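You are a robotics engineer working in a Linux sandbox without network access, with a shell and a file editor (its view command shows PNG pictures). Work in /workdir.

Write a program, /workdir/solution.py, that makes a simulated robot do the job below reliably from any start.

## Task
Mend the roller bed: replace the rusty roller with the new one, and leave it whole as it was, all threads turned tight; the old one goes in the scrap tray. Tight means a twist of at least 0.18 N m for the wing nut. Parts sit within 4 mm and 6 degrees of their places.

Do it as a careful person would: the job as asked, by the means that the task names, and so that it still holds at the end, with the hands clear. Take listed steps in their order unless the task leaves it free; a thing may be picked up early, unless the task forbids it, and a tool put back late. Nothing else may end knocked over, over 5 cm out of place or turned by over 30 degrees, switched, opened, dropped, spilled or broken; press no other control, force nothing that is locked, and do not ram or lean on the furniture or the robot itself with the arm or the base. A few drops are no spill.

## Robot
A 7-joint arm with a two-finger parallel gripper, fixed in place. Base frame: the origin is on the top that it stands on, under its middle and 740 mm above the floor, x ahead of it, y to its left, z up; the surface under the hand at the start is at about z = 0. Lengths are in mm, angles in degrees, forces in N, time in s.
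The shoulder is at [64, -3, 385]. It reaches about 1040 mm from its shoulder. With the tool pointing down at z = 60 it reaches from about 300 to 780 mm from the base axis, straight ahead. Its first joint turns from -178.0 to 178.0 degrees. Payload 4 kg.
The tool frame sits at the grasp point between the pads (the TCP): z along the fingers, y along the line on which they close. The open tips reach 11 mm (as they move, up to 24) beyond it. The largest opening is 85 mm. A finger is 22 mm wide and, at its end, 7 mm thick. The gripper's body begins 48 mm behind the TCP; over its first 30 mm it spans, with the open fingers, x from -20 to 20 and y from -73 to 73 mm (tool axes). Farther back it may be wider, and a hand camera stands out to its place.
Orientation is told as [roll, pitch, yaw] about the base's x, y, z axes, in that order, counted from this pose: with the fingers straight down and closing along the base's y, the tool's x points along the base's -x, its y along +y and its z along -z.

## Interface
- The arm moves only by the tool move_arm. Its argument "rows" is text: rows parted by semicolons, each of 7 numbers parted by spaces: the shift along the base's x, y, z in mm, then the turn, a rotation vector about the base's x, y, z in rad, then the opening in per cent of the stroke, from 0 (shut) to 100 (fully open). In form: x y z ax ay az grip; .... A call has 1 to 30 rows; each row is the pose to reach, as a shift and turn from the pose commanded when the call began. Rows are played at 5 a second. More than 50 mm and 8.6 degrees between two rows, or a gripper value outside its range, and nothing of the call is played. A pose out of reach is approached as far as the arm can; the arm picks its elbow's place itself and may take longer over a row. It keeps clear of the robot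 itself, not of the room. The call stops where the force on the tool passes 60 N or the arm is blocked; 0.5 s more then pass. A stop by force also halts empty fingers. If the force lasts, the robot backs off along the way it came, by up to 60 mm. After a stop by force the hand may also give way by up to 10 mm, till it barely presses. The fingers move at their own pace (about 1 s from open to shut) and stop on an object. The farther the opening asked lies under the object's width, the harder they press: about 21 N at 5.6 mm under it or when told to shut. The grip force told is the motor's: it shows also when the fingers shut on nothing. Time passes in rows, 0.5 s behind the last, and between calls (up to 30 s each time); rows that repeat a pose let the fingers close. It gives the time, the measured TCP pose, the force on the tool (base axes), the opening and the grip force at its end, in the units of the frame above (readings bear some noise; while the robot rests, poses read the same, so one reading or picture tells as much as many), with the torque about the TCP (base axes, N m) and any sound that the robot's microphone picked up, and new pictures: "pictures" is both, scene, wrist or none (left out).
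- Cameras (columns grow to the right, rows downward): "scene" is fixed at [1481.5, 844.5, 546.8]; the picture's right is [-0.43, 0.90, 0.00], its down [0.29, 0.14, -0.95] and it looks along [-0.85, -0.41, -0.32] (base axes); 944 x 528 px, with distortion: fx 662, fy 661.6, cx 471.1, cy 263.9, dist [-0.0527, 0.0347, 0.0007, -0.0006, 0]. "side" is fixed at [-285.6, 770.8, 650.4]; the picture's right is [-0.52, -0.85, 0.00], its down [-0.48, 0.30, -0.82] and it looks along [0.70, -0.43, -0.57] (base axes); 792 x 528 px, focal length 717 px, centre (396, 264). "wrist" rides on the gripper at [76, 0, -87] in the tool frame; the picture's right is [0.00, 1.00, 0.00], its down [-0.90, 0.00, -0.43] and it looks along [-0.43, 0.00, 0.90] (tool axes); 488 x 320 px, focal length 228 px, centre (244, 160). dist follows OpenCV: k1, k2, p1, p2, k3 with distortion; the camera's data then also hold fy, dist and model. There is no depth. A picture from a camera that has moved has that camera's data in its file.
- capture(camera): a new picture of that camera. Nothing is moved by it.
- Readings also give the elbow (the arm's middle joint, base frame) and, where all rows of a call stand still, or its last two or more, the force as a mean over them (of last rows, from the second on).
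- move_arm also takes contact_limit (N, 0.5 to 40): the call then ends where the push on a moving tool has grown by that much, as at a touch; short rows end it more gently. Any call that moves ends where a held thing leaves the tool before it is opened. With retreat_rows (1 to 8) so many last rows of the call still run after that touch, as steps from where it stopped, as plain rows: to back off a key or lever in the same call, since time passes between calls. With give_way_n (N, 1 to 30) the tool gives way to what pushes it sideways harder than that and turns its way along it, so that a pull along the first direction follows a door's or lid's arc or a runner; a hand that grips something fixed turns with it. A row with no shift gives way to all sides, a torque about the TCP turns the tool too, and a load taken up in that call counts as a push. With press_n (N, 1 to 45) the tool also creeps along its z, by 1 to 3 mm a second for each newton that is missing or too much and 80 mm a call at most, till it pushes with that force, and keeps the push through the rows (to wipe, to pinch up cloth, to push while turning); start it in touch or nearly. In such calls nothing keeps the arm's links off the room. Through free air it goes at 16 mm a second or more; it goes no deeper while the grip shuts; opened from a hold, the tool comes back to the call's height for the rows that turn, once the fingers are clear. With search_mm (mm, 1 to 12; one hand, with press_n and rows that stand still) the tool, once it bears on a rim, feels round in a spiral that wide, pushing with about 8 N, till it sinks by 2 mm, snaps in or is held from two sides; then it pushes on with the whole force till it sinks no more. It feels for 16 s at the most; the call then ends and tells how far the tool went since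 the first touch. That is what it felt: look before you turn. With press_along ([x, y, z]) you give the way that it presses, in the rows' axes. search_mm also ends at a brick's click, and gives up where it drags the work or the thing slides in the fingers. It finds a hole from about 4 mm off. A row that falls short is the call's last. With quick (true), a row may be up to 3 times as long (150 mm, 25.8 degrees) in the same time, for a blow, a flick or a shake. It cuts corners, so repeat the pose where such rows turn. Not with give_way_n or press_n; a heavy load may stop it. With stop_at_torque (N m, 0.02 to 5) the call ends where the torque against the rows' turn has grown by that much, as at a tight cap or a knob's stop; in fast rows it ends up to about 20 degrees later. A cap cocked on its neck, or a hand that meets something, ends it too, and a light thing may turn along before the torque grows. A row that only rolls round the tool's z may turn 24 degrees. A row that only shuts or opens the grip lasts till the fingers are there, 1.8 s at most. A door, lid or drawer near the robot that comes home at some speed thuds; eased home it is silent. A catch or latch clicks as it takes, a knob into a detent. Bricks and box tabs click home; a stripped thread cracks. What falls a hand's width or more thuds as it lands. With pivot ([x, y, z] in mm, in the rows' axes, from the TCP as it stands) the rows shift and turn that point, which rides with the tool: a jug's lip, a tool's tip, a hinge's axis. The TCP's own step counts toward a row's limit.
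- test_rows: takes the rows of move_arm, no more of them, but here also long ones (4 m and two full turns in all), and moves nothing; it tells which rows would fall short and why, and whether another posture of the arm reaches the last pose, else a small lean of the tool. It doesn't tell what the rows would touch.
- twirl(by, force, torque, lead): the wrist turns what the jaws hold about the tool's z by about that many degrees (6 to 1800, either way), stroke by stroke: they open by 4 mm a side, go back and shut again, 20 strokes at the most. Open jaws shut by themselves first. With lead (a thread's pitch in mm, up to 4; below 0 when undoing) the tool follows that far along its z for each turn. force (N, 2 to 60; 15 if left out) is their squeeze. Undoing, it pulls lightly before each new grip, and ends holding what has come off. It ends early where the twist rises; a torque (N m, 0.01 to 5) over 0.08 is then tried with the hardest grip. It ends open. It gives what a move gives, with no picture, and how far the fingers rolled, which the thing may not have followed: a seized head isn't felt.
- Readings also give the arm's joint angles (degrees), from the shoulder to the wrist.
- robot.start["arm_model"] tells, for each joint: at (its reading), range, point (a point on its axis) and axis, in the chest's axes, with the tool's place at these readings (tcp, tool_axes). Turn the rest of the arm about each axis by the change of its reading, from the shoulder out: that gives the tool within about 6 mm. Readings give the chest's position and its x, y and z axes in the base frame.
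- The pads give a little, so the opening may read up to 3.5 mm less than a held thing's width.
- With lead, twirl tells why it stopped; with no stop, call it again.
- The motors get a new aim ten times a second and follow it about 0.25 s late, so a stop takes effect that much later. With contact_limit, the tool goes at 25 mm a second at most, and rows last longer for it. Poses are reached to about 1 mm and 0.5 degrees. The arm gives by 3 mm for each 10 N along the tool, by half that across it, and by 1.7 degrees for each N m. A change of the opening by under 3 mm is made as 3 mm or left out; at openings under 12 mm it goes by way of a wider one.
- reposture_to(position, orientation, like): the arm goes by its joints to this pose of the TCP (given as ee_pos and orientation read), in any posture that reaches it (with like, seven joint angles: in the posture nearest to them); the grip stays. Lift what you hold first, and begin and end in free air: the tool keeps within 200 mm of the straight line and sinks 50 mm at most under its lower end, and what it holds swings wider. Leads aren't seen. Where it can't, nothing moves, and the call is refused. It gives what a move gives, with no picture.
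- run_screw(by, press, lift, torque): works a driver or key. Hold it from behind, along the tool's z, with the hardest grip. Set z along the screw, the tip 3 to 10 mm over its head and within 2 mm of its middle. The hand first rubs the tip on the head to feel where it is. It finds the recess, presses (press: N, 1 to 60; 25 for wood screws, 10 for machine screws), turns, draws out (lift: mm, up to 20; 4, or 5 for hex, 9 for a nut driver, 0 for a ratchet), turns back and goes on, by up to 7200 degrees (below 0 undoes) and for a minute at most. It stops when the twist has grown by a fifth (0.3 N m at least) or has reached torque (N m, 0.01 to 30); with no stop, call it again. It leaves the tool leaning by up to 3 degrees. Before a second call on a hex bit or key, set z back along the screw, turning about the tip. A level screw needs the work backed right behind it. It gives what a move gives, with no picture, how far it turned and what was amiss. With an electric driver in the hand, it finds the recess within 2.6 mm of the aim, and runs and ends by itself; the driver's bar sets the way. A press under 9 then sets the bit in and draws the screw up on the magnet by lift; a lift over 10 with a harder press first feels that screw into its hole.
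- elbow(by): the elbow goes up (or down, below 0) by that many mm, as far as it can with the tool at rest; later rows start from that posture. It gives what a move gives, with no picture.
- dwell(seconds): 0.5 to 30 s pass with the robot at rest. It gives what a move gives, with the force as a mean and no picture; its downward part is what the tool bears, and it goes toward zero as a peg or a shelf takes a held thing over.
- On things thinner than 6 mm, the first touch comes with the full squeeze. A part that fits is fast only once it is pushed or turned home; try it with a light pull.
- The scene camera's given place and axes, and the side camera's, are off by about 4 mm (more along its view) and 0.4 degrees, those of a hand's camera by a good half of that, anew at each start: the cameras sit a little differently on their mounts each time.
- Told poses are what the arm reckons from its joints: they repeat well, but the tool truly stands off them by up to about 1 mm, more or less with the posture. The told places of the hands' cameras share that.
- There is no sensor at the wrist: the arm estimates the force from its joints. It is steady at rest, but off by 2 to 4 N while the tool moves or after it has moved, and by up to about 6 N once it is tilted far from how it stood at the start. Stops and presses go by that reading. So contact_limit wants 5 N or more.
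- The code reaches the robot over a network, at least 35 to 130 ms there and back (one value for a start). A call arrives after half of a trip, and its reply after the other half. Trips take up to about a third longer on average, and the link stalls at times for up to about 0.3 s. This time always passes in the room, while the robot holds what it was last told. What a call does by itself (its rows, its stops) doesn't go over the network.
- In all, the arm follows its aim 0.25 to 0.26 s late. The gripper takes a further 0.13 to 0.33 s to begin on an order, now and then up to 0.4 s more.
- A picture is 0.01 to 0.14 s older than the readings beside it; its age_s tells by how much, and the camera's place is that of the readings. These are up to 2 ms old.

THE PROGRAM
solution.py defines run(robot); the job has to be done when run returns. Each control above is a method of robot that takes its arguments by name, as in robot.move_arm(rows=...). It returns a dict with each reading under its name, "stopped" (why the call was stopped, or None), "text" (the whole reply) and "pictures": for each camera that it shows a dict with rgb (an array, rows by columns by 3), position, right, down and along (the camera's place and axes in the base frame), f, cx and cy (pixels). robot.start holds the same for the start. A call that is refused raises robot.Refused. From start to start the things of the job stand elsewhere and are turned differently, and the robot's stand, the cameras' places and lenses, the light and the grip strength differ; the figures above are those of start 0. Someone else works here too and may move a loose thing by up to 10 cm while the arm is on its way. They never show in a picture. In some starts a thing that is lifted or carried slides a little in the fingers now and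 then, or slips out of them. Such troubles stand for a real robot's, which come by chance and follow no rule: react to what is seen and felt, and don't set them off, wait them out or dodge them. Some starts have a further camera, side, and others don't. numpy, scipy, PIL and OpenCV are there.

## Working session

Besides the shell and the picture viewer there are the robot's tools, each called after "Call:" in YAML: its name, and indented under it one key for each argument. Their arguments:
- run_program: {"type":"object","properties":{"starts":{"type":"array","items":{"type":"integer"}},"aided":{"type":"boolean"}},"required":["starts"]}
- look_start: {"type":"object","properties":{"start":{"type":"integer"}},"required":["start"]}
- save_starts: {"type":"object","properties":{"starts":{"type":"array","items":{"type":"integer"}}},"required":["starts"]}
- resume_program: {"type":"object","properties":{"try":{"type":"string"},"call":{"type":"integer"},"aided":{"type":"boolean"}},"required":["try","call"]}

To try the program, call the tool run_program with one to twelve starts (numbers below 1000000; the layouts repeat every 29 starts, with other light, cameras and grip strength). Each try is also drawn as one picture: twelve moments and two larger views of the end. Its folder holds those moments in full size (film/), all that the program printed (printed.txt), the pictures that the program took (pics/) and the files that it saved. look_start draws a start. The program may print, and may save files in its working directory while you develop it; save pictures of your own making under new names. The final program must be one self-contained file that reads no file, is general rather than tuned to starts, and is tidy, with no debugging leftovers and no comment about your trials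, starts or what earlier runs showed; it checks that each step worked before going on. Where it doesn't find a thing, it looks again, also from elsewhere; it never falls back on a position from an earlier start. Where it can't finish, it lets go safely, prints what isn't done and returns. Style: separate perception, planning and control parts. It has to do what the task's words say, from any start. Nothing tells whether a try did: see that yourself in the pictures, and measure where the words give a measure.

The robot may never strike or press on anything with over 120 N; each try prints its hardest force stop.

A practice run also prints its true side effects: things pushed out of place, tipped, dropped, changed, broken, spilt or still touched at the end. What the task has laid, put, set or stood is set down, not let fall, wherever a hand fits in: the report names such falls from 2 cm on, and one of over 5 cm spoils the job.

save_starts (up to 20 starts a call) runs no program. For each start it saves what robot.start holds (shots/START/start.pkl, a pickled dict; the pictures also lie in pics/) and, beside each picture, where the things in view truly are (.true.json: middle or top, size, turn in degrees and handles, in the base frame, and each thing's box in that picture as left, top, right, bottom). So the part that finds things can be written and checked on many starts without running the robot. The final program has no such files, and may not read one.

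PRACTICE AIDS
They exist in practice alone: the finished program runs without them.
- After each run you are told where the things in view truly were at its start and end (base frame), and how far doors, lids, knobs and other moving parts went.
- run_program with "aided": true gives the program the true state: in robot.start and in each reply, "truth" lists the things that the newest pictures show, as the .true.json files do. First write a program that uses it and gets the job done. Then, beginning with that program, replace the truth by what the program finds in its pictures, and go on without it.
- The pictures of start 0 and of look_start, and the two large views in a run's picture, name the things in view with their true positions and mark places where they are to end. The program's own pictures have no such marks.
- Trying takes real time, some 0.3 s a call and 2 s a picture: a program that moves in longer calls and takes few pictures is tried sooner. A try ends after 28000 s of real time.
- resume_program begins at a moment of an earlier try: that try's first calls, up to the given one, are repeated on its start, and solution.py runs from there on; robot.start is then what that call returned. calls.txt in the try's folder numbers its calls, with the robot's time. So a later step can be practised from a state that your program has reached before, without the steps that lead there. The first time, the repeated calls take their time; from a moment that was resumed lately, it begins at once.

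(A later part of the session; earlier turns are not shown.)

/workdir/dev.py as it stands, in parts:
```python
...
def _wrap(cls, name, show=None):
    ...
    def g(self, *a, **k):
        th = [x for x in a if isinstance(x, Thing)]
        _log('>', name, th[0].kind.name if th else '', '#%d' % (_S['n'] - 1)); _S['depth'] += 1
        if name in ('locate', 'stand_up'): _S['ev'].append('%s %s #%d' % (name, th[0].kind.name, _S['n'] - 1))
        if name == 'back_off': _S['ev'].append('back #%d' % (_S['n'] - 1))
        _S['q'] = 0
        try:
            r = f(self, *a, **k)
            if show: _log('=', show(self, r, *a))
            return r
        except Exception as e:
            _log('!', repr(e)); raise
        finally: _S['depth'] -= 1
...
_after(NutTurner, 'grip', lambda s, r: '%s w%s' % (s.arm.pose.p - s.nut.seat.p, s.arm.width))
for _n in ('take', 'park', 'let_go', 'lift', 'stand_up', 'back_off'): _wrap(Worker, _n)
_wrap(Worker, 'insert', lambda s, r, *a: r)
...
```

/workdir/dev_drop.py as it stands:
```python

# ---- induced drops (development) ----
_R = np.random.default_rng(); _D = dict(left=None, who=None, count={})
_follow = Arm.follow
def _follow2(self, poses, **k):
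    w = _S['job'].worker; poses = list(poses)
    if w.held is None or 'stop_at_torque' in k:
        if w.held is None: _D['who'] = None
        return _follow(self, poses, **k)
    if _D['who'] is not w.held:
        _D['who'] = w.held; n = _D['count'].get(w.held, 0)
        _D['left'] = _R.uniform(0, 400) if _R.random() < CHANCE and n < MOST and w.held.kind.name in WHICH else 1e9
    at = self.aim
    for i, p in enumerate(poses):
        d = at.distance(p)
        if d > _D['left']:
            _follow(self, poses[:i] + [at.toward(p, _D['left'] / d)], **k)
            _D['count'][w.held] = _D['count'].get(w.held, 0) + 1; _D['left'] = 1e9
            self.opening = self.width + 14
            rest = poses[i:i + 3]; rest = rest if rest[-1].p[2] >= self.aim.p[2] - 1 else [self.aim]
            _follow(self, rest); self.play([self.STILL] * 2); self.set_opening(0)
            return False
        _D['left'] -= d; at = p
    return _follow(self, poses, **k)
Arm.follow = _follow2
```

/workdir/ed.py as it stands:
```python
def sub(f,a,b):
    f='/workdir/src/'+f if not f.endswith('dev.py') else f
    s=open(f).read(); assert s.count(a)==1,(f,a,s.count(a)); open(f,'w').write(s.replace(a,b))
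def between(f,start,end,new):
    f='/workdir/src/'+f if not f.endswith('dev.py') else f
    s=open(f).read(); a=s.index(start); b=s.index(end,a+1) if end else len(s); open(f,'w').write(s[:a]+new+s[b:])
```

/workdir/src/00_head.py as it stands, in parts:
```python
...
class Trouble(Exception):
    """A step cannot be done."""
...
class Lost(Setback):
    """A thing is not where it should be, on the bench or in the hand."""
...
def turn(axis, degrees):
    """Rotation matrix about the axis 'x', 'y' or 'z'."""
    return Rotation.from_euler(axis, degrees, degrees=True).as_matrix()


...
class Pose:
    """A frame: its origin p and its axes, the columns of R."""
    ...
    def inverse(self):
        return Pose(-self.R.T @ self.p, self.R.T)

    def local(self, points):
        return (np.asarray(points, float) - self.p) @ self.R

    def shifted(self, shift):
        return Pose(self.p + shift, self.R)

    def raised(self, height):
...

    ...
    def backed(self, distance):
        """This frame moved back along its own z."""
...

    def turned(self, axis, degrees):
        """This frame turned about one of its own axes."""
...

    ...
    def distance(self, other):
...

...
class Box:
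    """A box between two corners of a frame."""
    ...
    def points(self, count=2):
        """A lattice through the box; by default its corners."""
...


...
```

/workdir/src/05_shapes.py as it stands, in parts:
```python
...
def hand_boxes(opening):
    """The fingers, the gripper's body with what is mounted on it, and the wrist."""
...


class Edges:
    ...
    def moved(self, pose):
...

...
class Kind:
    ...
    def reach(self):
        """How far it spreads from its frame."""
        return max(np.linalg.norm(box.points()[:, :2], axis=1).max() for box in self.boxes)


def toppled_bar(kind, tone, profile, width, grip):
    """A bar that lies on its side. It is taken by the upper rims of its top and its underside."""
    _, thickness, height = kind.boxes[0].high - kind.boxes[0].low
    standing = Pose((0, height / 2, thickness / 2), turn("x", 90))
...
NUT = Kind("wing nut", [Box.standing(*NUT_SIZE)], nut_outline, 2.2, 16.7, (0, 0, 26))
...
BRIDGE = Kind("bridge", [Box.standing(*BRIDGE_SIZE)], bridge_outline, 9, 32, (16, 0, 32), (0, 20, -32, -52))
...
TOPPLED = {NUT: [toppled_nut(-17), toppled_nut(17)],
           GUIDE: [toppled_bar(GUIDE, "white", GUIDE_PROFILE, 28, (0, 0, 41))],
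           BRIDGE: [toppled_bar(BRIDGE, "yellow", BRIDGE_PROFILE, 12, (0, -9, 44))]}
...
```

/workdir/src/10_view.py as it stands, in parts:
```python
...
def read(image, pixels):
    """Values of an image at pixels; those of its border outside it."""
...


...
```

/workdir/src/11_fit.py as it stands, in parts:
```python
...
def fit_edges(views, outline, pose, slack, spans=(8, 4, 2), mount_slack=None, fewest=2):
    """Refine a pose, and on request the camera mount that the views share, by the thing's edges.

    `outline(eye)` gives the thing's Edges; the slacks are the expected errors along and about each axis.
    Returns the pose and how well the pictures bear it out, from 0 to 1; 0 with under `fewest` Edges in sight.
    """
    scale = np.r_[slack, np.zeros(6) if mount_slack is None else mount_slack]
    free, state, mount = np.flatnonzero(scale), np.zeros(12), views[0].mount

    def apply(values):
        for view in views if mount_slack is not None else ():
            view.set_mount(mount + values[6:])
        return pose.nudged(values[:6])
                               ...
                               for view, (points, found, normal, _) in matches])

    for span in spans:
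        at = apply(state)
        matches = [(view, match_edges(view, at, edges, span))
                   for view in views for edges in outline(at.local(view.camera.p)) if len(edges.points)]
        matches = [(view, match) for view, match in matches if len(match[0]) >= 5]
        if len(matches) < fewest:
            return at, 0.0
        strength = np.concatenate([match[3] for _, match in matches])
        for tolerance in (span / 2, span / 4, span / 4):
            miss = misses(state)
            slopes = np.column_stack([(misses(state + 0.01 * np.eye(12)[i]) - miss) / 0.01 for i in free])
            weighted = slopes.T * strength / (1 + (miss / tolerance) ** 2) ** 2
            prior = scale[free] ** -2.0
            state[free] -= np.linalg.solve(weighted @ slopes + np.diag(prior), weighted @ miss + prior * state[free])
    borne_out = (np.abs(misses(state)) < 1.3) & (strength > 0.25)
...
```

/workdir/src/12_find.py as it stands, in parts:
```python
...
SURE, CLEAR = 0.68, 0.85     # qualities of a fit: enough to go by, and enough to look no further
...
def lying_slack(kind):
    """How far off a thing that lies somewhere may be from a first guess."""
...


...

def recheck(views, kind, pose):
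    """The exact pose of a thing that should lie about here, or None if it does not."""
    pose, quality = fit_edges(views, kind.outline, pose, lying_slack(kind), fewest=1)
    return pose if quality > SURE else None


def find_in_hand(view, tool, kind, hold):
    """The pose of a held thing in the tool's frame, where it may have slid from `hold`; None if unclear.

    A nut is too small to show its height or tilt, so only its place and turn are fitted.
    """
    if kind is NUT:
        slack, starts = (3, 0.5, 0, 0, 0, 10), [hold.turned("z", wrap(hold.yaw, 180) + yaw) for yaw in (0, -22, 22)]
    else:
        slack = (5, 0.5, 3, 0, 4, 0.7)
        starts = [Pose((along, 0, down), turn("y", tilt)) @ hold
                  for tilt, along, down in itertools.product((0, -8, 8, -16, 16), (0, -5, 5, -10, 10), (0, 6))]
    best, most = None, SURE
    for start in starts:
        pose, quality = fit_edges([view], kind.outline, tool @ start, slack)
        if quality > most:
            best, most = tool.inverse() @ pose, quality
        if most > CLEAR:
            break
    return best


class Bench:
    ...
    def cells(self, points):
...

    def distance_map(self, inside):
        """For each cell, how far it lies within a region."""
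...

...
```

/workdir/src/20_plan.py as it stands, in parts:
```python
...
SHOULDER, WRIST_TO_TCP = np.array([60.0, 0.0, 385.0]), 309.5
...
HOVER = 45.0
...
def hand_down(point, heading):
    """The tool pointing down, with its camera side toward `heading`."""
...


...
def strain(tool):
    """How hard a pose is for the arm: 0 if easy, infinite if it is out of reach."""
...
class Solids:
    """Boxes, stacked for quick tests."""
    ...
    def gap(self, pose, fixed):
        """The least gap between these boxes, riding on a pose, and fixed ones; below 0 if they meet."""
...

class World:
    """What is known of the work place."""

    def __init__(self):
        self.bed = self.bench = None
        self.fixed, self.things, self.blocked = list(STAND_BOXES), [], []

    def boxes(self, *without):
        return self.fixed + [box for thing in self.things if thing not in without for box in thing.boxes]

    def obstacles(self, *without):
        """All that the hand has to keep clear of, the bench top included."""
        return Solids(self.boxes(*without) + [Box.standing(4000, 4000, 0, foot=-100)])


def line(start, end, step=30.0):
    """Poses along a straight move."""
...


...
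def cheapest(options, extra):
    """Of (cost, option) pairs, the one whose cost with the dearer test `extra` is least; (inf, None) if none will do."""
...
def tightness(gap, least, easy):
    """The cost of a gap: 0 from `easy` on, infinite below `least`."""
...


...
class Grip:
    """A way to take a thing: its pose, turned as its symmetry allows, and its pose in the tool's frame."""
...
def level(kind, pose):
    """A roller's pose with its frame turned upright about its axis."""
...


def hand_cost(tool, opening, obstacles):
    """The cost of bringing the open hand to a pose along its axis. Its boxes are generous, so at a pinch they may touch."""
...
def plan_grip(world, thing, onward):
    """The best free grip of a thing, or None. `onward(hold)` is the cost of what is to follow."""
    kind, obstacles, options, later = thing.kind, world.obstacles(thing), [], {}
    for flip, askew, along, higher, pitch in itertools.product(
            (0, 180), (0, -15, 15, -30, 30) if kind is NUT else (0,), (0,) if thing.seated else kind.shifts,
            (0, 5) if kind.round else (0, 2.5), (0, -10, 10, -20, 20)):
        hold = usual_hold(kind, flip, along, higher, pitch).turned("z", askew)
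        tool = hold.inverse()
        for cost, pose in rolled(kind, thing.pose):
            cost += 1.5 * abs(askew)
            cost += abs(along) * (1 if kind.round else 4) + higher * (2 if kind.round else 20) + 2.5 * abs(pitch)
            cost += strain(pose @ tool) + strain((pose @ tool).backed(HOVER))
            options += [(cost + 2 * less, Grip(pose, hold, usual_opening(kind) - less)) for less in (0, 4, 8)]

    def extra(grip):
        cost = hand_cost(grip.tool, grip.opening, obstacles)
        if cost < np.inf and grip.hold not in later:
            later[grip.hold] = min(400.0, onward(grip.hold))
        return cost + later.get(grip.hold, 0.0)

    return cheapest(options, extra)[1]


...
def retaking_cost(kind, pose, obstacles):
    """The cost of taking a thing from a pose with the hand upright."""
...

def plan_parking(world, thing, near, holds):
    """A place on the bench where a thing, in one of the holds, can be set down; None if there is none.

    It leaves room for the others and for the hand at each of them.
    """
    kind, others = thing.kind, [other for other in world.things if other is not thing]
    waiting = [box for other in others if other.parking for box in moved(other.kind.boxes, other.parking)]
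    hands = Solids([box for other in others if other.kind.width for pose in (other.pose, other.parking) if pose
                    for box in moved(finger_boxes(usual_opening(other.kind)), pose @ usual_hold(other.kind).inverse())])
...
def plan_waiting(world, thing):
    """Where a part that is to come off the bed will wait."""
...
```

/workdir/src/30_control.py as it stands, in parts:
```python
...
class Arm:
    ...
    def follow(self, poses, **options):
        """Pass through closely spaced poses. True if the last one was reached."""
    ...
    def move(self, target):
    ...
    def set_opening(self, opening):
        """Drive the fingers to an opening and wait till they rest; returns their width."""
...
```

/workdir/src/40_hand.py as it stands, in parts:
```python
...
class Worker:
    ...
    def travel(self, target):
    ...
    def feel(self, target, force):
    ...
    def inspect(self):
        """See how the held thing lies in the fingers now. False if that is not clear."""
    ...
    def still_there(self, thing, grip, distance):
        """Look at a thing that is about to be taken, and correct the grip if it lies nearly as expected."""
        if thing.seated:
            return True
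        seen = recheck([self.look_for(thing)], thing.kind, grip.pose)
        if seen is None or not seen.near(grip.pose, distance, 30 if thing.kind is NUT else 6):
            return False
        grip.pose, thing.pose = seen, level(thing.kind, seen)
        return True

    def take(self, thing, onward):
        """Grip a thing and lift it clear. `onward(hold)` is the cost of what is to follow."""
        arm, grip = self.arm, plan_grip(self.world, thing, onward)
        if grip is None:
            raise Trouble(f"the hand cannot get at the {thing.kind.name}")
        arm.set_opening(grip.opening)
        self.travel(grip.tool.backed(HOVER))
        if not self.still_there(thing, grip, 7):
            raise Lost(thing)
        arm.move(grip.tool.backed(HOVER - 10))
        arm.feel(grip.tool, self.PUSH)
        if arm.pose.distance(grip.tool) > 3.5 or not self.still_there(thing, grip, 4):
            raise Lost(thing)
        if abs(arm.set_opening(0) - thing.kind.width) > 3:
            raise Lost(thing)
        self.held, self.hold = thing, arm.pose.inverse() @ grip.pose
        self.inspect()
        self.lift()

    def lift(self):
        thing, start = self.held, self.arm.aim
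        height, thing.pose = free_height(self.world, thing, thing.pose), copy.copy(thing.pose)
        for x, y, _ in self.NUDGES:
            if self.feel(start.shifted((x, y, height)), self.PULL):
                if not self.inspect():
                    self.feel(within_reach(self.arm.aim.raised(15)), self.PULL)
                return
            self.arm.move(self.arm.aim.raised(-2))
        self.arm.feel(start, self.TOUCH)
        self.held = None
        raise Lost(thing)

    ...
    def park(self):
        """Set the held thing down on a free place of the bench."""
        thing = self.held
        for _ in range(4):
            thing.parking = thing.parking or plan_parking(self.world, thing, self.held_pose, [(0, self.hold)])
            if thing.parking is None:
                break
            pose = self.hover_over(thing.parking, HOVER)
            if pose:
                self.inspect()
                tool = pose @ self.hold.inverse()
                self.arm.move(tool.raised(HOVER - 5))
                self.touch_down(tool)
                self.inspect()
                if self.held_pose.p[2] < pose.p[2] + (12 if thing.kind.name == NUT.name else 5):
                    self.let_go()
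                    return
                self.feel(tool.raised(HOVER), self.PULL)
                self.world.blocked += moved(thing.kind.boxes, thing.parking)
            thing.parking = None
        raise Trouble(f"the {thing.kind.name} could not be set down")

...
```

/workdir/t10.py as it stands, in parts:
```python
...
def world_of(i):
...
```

View /workdir/v/a.png

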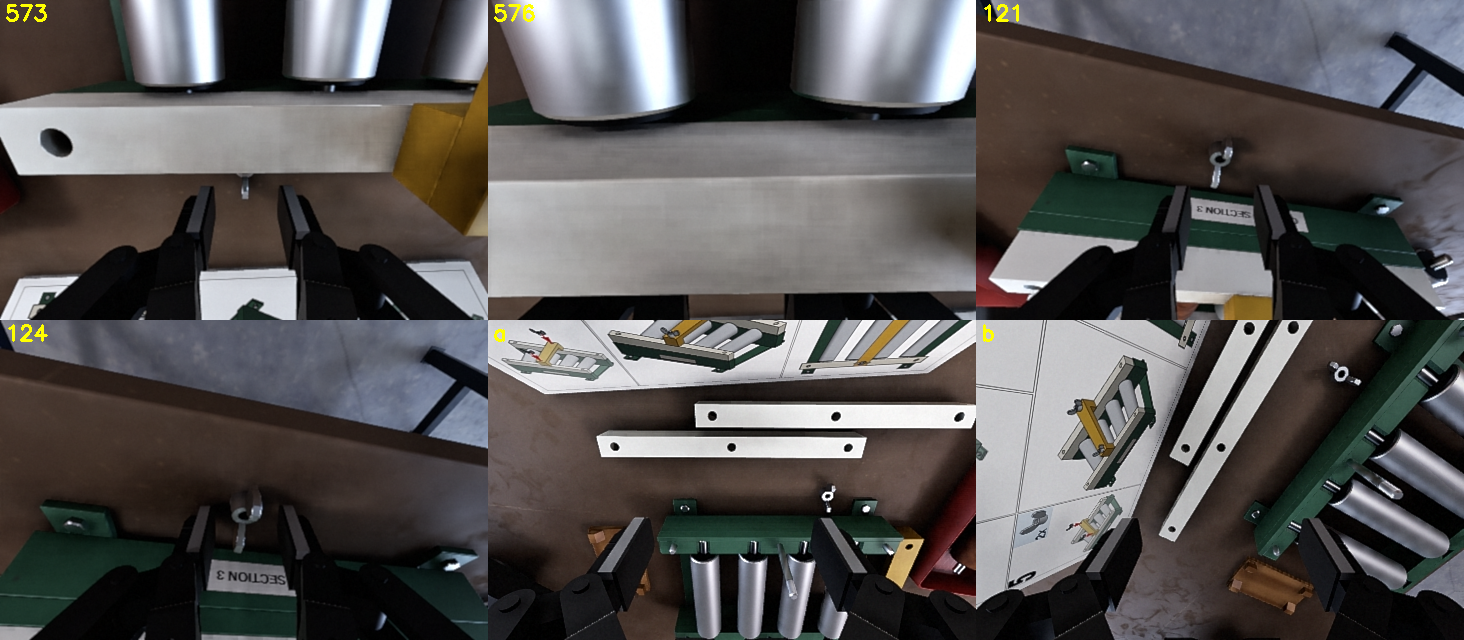

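```bash
cd /workdir && python3 - <<'E'
from ed import *
sub('05_shapes.py','''        return max(np.linalg.norm(box.points()[:, :2], axis=1).max() for box in self.boxes)
''','''        return max(np.linalg.norm(box.points()[:, :2], axis=1).max() for box in self.boxes)

    @property
    def small(self):
        return self.reach < 40
''')
sub('11_fit.py','from 0 to 1; 0 with under `fewest` Edges in sight.','from 0 to 1; -1 with under `fewest` Edges in sight.')
sub('11_fit.py','return at, 0.0','return at, -1.0')
between('12_find.py','def recheck','def find_in_hand','''def recheck(views, kind, pose):
    """The exact pose of a thing that should lie about here, or None if it is seen not to."""
    seen, quality = fit_edges(views, kind.outline, pose, lying_slack(kind), fewest=1)
    if quality < 0:
        return pose
    return seen if quality > (0.5 if kind.small else SURE) else None


''')
sub('20_plan.py','(0, -15, 15, -30, 30) if kind is NUT else (0,)','(0, -15, 15, -30, 30) if kind is NUT else (0,)')
sub('20_plan.py','''        cost = hand_cost(grip.tool, grip.opening, obstacles)
        if cost < np.inf and grip.hold not in later:''','''        cost = hand_cost(grip.tool, grip.opening, obstacles) + 60 * (SIGHT_LINE.gap(grip.tool, obstacles) < 0)
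        if cost < np.inf and grip.hold not in later:''')
sub('20_plan.py','''class World:''','''SIGHT_LINE = Solids([Box((-3, -3, 15), (3, 3, 115), Pose((0, 0, 12), turn("y", 142)))])     # from the pads to the camera


class World:''')
sub('20_plan.py','''def plan_parking(''','''def plan_freeing(world, thing):
    """For a thing that lies too close to others: any Grip of it, and the tool's way that draws it into the open."""
    kind, obstacles, grips = thing.kind, world.obstacles(thing), []
    corners = np.concatenate([box.points() for box in kind.boxes])
    centre = corners.mean(0) * (1, 1, 0) if kind.small else np.multiply(kind.grip, (0, 1, 0))
    heights = (10, 16) if kind.round else np.maximum(corners[:, 2].max() + np.array([4, 14]), 26)
    for yaw, along, height, pitch, spare in itertools.product(
            range(0, 360, 15 if kind.small else 180), [0] if kind.small else np.linspace(-0.65, 0.65, 13) * kind.reach,
            heights, (0, -15, 15), (12, 5)):
        tool = hand_down(centre + (along, 0, height), yaw).turned("y", pitch)
        width = np.ptp(tool.local(corners)[:, 1]) if kind.small else kind.width
        grips.append((0.3 * abs(along) + 3 * height + abs(pitch) - 3 * spare + strain(thing.pose @ tool) + 100,
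                      Grip(thing.pose, tool.inverse(), width + spare)))
    _, grip = cheapest(grips, lambda grip: hand_cost(grip.tool, grip.opening, obstacles))
    if grip is None or thing.pose.p[2] > kind.lying_z + 8:
        return None, None
    start, edge = grip.tool.raised(3), world.bench.distance_map(world.bench.top)
    riding = Solids(hand_boxes(grip.opening) + moved(kind.boxes, grip.hold))
    least = min(riding.gap(start, obstacles), 2) - 0.5

    def extra(pose):
        end = (pose @ grip.hold.inverse()).raised(3)
        if strain(end) == np.inf or any(riding.gap(at, obstacles) < least for at in line(start, end, 8)):
            return np.inf
        return 2 * retaking_cost(kind, pose, obstacles) + tightness(float(read(edge, world.bench.cells(pose.p))), 20, 45)

    _, pose = cheapest([(np.linalg.norm(shift) + abs(spin) / 3, thing.pose.shifted(shift).turned("z", spin))
                        for shift in disc((0, 0), 96, 8) for spin in ((0, -45, 45, -90, 90) if kind.small else (0,))], extra)
    return grip, pose and (pose @ grip.hold.inverse()).raised(3)


def plan_parking(''')
between('40_hand.py','    def take(','    def lift','''    def close_on(self, thing, grip):
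        """Bring the hand to a grip, making sure that the thing is there, and shut the fingers; returns their width."""
        arm = self.arm
        arm.set_opening(grip.opening)
        self.travel(grip.tool.backed(HOVER))
        if not self.still_there(thing, grip, 7):
            raise Lost(thing)
        arm.move(grip.tool.backed(HOVER - 10))
        arm.feel(grip.tool, self.PUSH)
        if arm.pose.distance(grip.tool) > 3.5 or not self.still_there(thing, grip, 4):
            raise Lost(thing)
        return arm.set_opening(0)

    def draw_free(self, thing):
        """Draw a thing that lies too close to others into the open, and find it there."""
        arm, (grip, end) = self.arm, plan_freeing(self.world, thing)
        if end is None:
            raise Trouble(f"the hand cannot get at the {thing.kind.name}")
        if self.close_on(thing, grip) > 2 and arm.feel(arm.aim.raised(3), self.PULL):
            arm.feel(end, self.PULL)
            arm.feel(arm.aim.raised(-3), self.TOUCH)
            thing.pose = level(thing.kind, arm.pose @ grip.hold)
        raise Lost(thing)

    def take(self, thing, onward):
        """Grip a thing and lift it clear. `onward(hold)` is the cost of what is to follow."""
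        grip = plan_grip(self.world, thing, onward) or self.draw_free(thing)
        if abs(self.close_on(thing, grip) - thing.kind.width) > 3:
            raise Lost(thing)
        self.held, self.hold = thing, self.arm.pose.inverse() @ grip.pose
        self.inspect()
        self.lift()

''')
sub('40_hand.py','30 if thing.kind is NUT else 6','30 if thing.kind.small else 6')
sub('40_hand.py','(12 if thing.kind.name == NUT.name else 5)','(12 if thing.kind.small else 5)')
sub('40_hand.py','''        for _ in range(4):
            thing.parking = thing.parking or plan''','''        if thing.parking and Solids(thing.kind.boxes).gap(thing.parking, Solids(self.world.boxes(thing))) < 4:
            thing.parking = None
        for _ in range(4):
            thing.parking = thing.parking or plan''')
sub('/workdir/dev.py',"'stand_up', 'back_off')","'stand_up', 'back_off', 'draw_free')")
sub('/workdir/dev.py',"if name in ('locate', 'stand_up')","if name in ('locate', 'stand_up', 'draw_free')")
E
cat > t19.py <<'E'
from t10 import *
# random placements near parking: how often is there a grip / a freeing?
R=np.random.default_rng(int(sys.argv[1])); st={}
for i in range(int(sys.argv[1]),29,2):
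    w=world_of(i)
    for th in w.things[:5]: th.parking=plan_waiting(w,th)
    for th in w.things[:5]:
        k=th.kind
        for o in w.things[:5]: o.pose=o.parking
        if k is NUT:
            for o in w.things[:3]: o.pose=o.seat
        if k is BRIDGE:
            for o in w.things[:2]: o.pose=o.seat
        for kk in (k,TOPPLED[k][0]):
            for _ in range(3):
                th.kind=kk
                for _ in range(200):
                    p=th.parking.shifted((*R.uniform(-70,70,2),0)).turned('z',R.uniform(-180,180) if k is NUT else R.normal()*12)
                    if Solids(kk.boxes).gap(p,Solids(w.boxes(th)))>0 and w.bed.local(p.p)[1]>-195 and (abs(w.bed.local(p.p)[:2])>(150,107)).any(): break
                th.pose=p; t0=time.time()
                g=plan_grip(w,th,lambda h:0)
                r='grip'
                if g and hand_cost(g.tool,g.opening,w.obstacles(th))>100: r='pinch'
                if not g:
                    g,e=plan_freeing(w,th); r='free' if e else 'noway' if g else 'nogrip'
                    if not e: print(i,k.name,kk is not k,r,w.bed.local(p.p),round(np.hypot(*(p.p-SHOULDER)[:2])),round(time.time()-t0))
                d=st.setdefault((k.name,kk is not k),{}); d[r]=d.get(r,0)+1
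        th.kind=k
print(st)
E
(python3 t19.py 0 > v/o0.txt &  python3 t19.py 1 > v/o1.txt; wait); cat v/o0.txt v/o1.txt
```

```text
4 wing nut True noway [ -54. -147.    0.] 689 1
10 wing nut True nogrip [ -21. -132.    0.] 708 0
10 wing nut False noway [  8. 134.   0.] 540 2
10 wing nut False nogrip [ 13. 141.   0.] 533 0
10 wing nut True nogrip [ 68. 224.   0.] 455 0
10 wing nut True noway [ 76. 152.   0.] 470 2
10 wing nut True noway [ 36. 138.   0.] 512 2
18 bridge False nogrip [-297.  212.    0.] 758 0
18 bridge False nogrip [-304.  260.    0.] 762 0
18 bridge True nogrip [-331.  235.    0.] 790 0
18 bridge True nogrip [-308.  261.    0.] 766 0
24 side guide False nogrip [273.   2.   0.] 763 0
24 side guide True nogrip [254. -46.   0.] 745 0
24 wing nut False noway [ 68. 175.   0.] 591 2
24 wing nut True noway [ 75. 137.   0.] 587 2
24 wing nut True noway [ 99. 150.   0.] 613 1
24 wing nut True nogrip [  6. 129.   0.] 518 0
{('side guide', False): {'grip': 86, 'free': 3, 'nogrip': 1}, ('side guide', True): {'grip': 88, 'pinch': 1, 'nogrip': 1}, ('bridge', False): {'grip': 43, 'nogrip': 2}, ('bridge', True): {'grip': 42, 'pinch': 1, 'nogrip': 2}, ('wing nut', False): {'grip': 71, 'free': 12, 'pinch': 4, 'noway': 2, 'nogrip': 1}, ('wing nut', True): {'grip': 57, 'free': 20, 'pinch': 5, 'noway': 5, 'nogrip': 3}}
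1 wing nut True nogrip [   6. -132.    0.] 513 0
7 wing nut False nogrip [-47. 118.   0.] 504 0
9 side guide False nogrip [255.  -6.   0.] 750 0
9 side guide False nogrip [253. -37.   0.] 752 0
9 side guide True nogrip [254. -15.   0.] 750 0
11 side guide True nogrip [224.  81.   0.] 745 0
17 wing nut True noway [  35. -163.    0.] 688 2
17 wing nut True nogrip [-216.  265.    0.] 284 0
19 wing nut True nogrip [ -54. -143.    0.] 729 0
19 wing nut True nogrip [ -32. -136.    0.] 708 0
21 side guide False nogrip [-341.  241.    0.] 754 0
21 wing nut True nogrip [  25. -135.    0.] 608 0
21 wing nut True nogrip [   8. -128.    0.] 613 0
21 wing nut True nogrip [ 13. 129.   0.] 446 0
23 side guide True nogrip [ 13. 263.   0.] 512 0
25 wing nut False nogrip [-142.  250.    0.] 587 0
27 bridge False nogrip [-220.  238.    0.] 416 0
27 wing nut False nogrip [164. 265.   0.] 747 0
27 wing nut False nogrip [219. 292.   0.] 808 0
27 wing nut False nogrip [229. 300.   0.] 821 0
27 wing nut True nogrip [177. 291.   0.] 770 0
27 wing nut True nogrip [234. 250.   0.] 805 0
27 wing nut True nogrip [262. 236.   0.] 825 0
{('side guide', False): {'grip': 80, 'free': 1, 'nogrip': 3}, ('side guide', True): {'grip': 81, 'nogrip': 3}, ('bridge', False): {'grip': 41, 'nogrip': 1}, ('bridge', True): {'grip': 42}, ('wing nut', False): {'grip': 69, 'free': 4, 'pinch': 6, 'nogrip': 5}, ('wing nut', True): {'pinch': 8, 'nogrip': 10, 'grip': 52, 'free': 13, 'noway': 1}}
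```

```bash
cd /workdir && ls && wc -l src/*.py && cat build.sh drop.sh
```

```text
base.py
build.sh
dev.py
dev_data.py
dev_drop.py
dev_survey.py
drop.sh
e1.py
ed.py
lib.py
logs.py
mont.py
pics
runs
shots
solution.py
src
src_v1
start0
t1.py
t10.py
t11.py
t12.py
t13.py
t14.py
t15.py
t16.py
t17.py
t18.py
t19.py
t2.py
t3.py
t4.py
t5.py
t6.py
t7.py
t8.py
t9.py
util.py
v
  166 src/00_head.py
  249 src/05_shapes.py
  114 src/10_view.py
  104 src/11_fit.py
  188 src/12_find.py
  419 src/20_plan.py
  101 src/30_control.py
  264 src/40_hand.py
  157 src/45_nuts.py
  219 src/50_job.py
 1981 total
#!/bin/bash
cd /workdir; if [ "$1" = dev ]; then cat src/*.py dev.py > solution.py; else cat src/*.py > solution.py; fi
python3 -m pyflakes solution.py 2>/dev/null; python3 -c "import ast;ast.parse(open('solution.py').read())"; wc -l solution.py
#!/bin/bash
# usage: drop.sh chance most which
./build.sh dev >/dev/null; echo "CHANCE, MOST, WHICH = $1, $2, '$3'" >> solution.py; cat dev_drop.py >> solution.py
```

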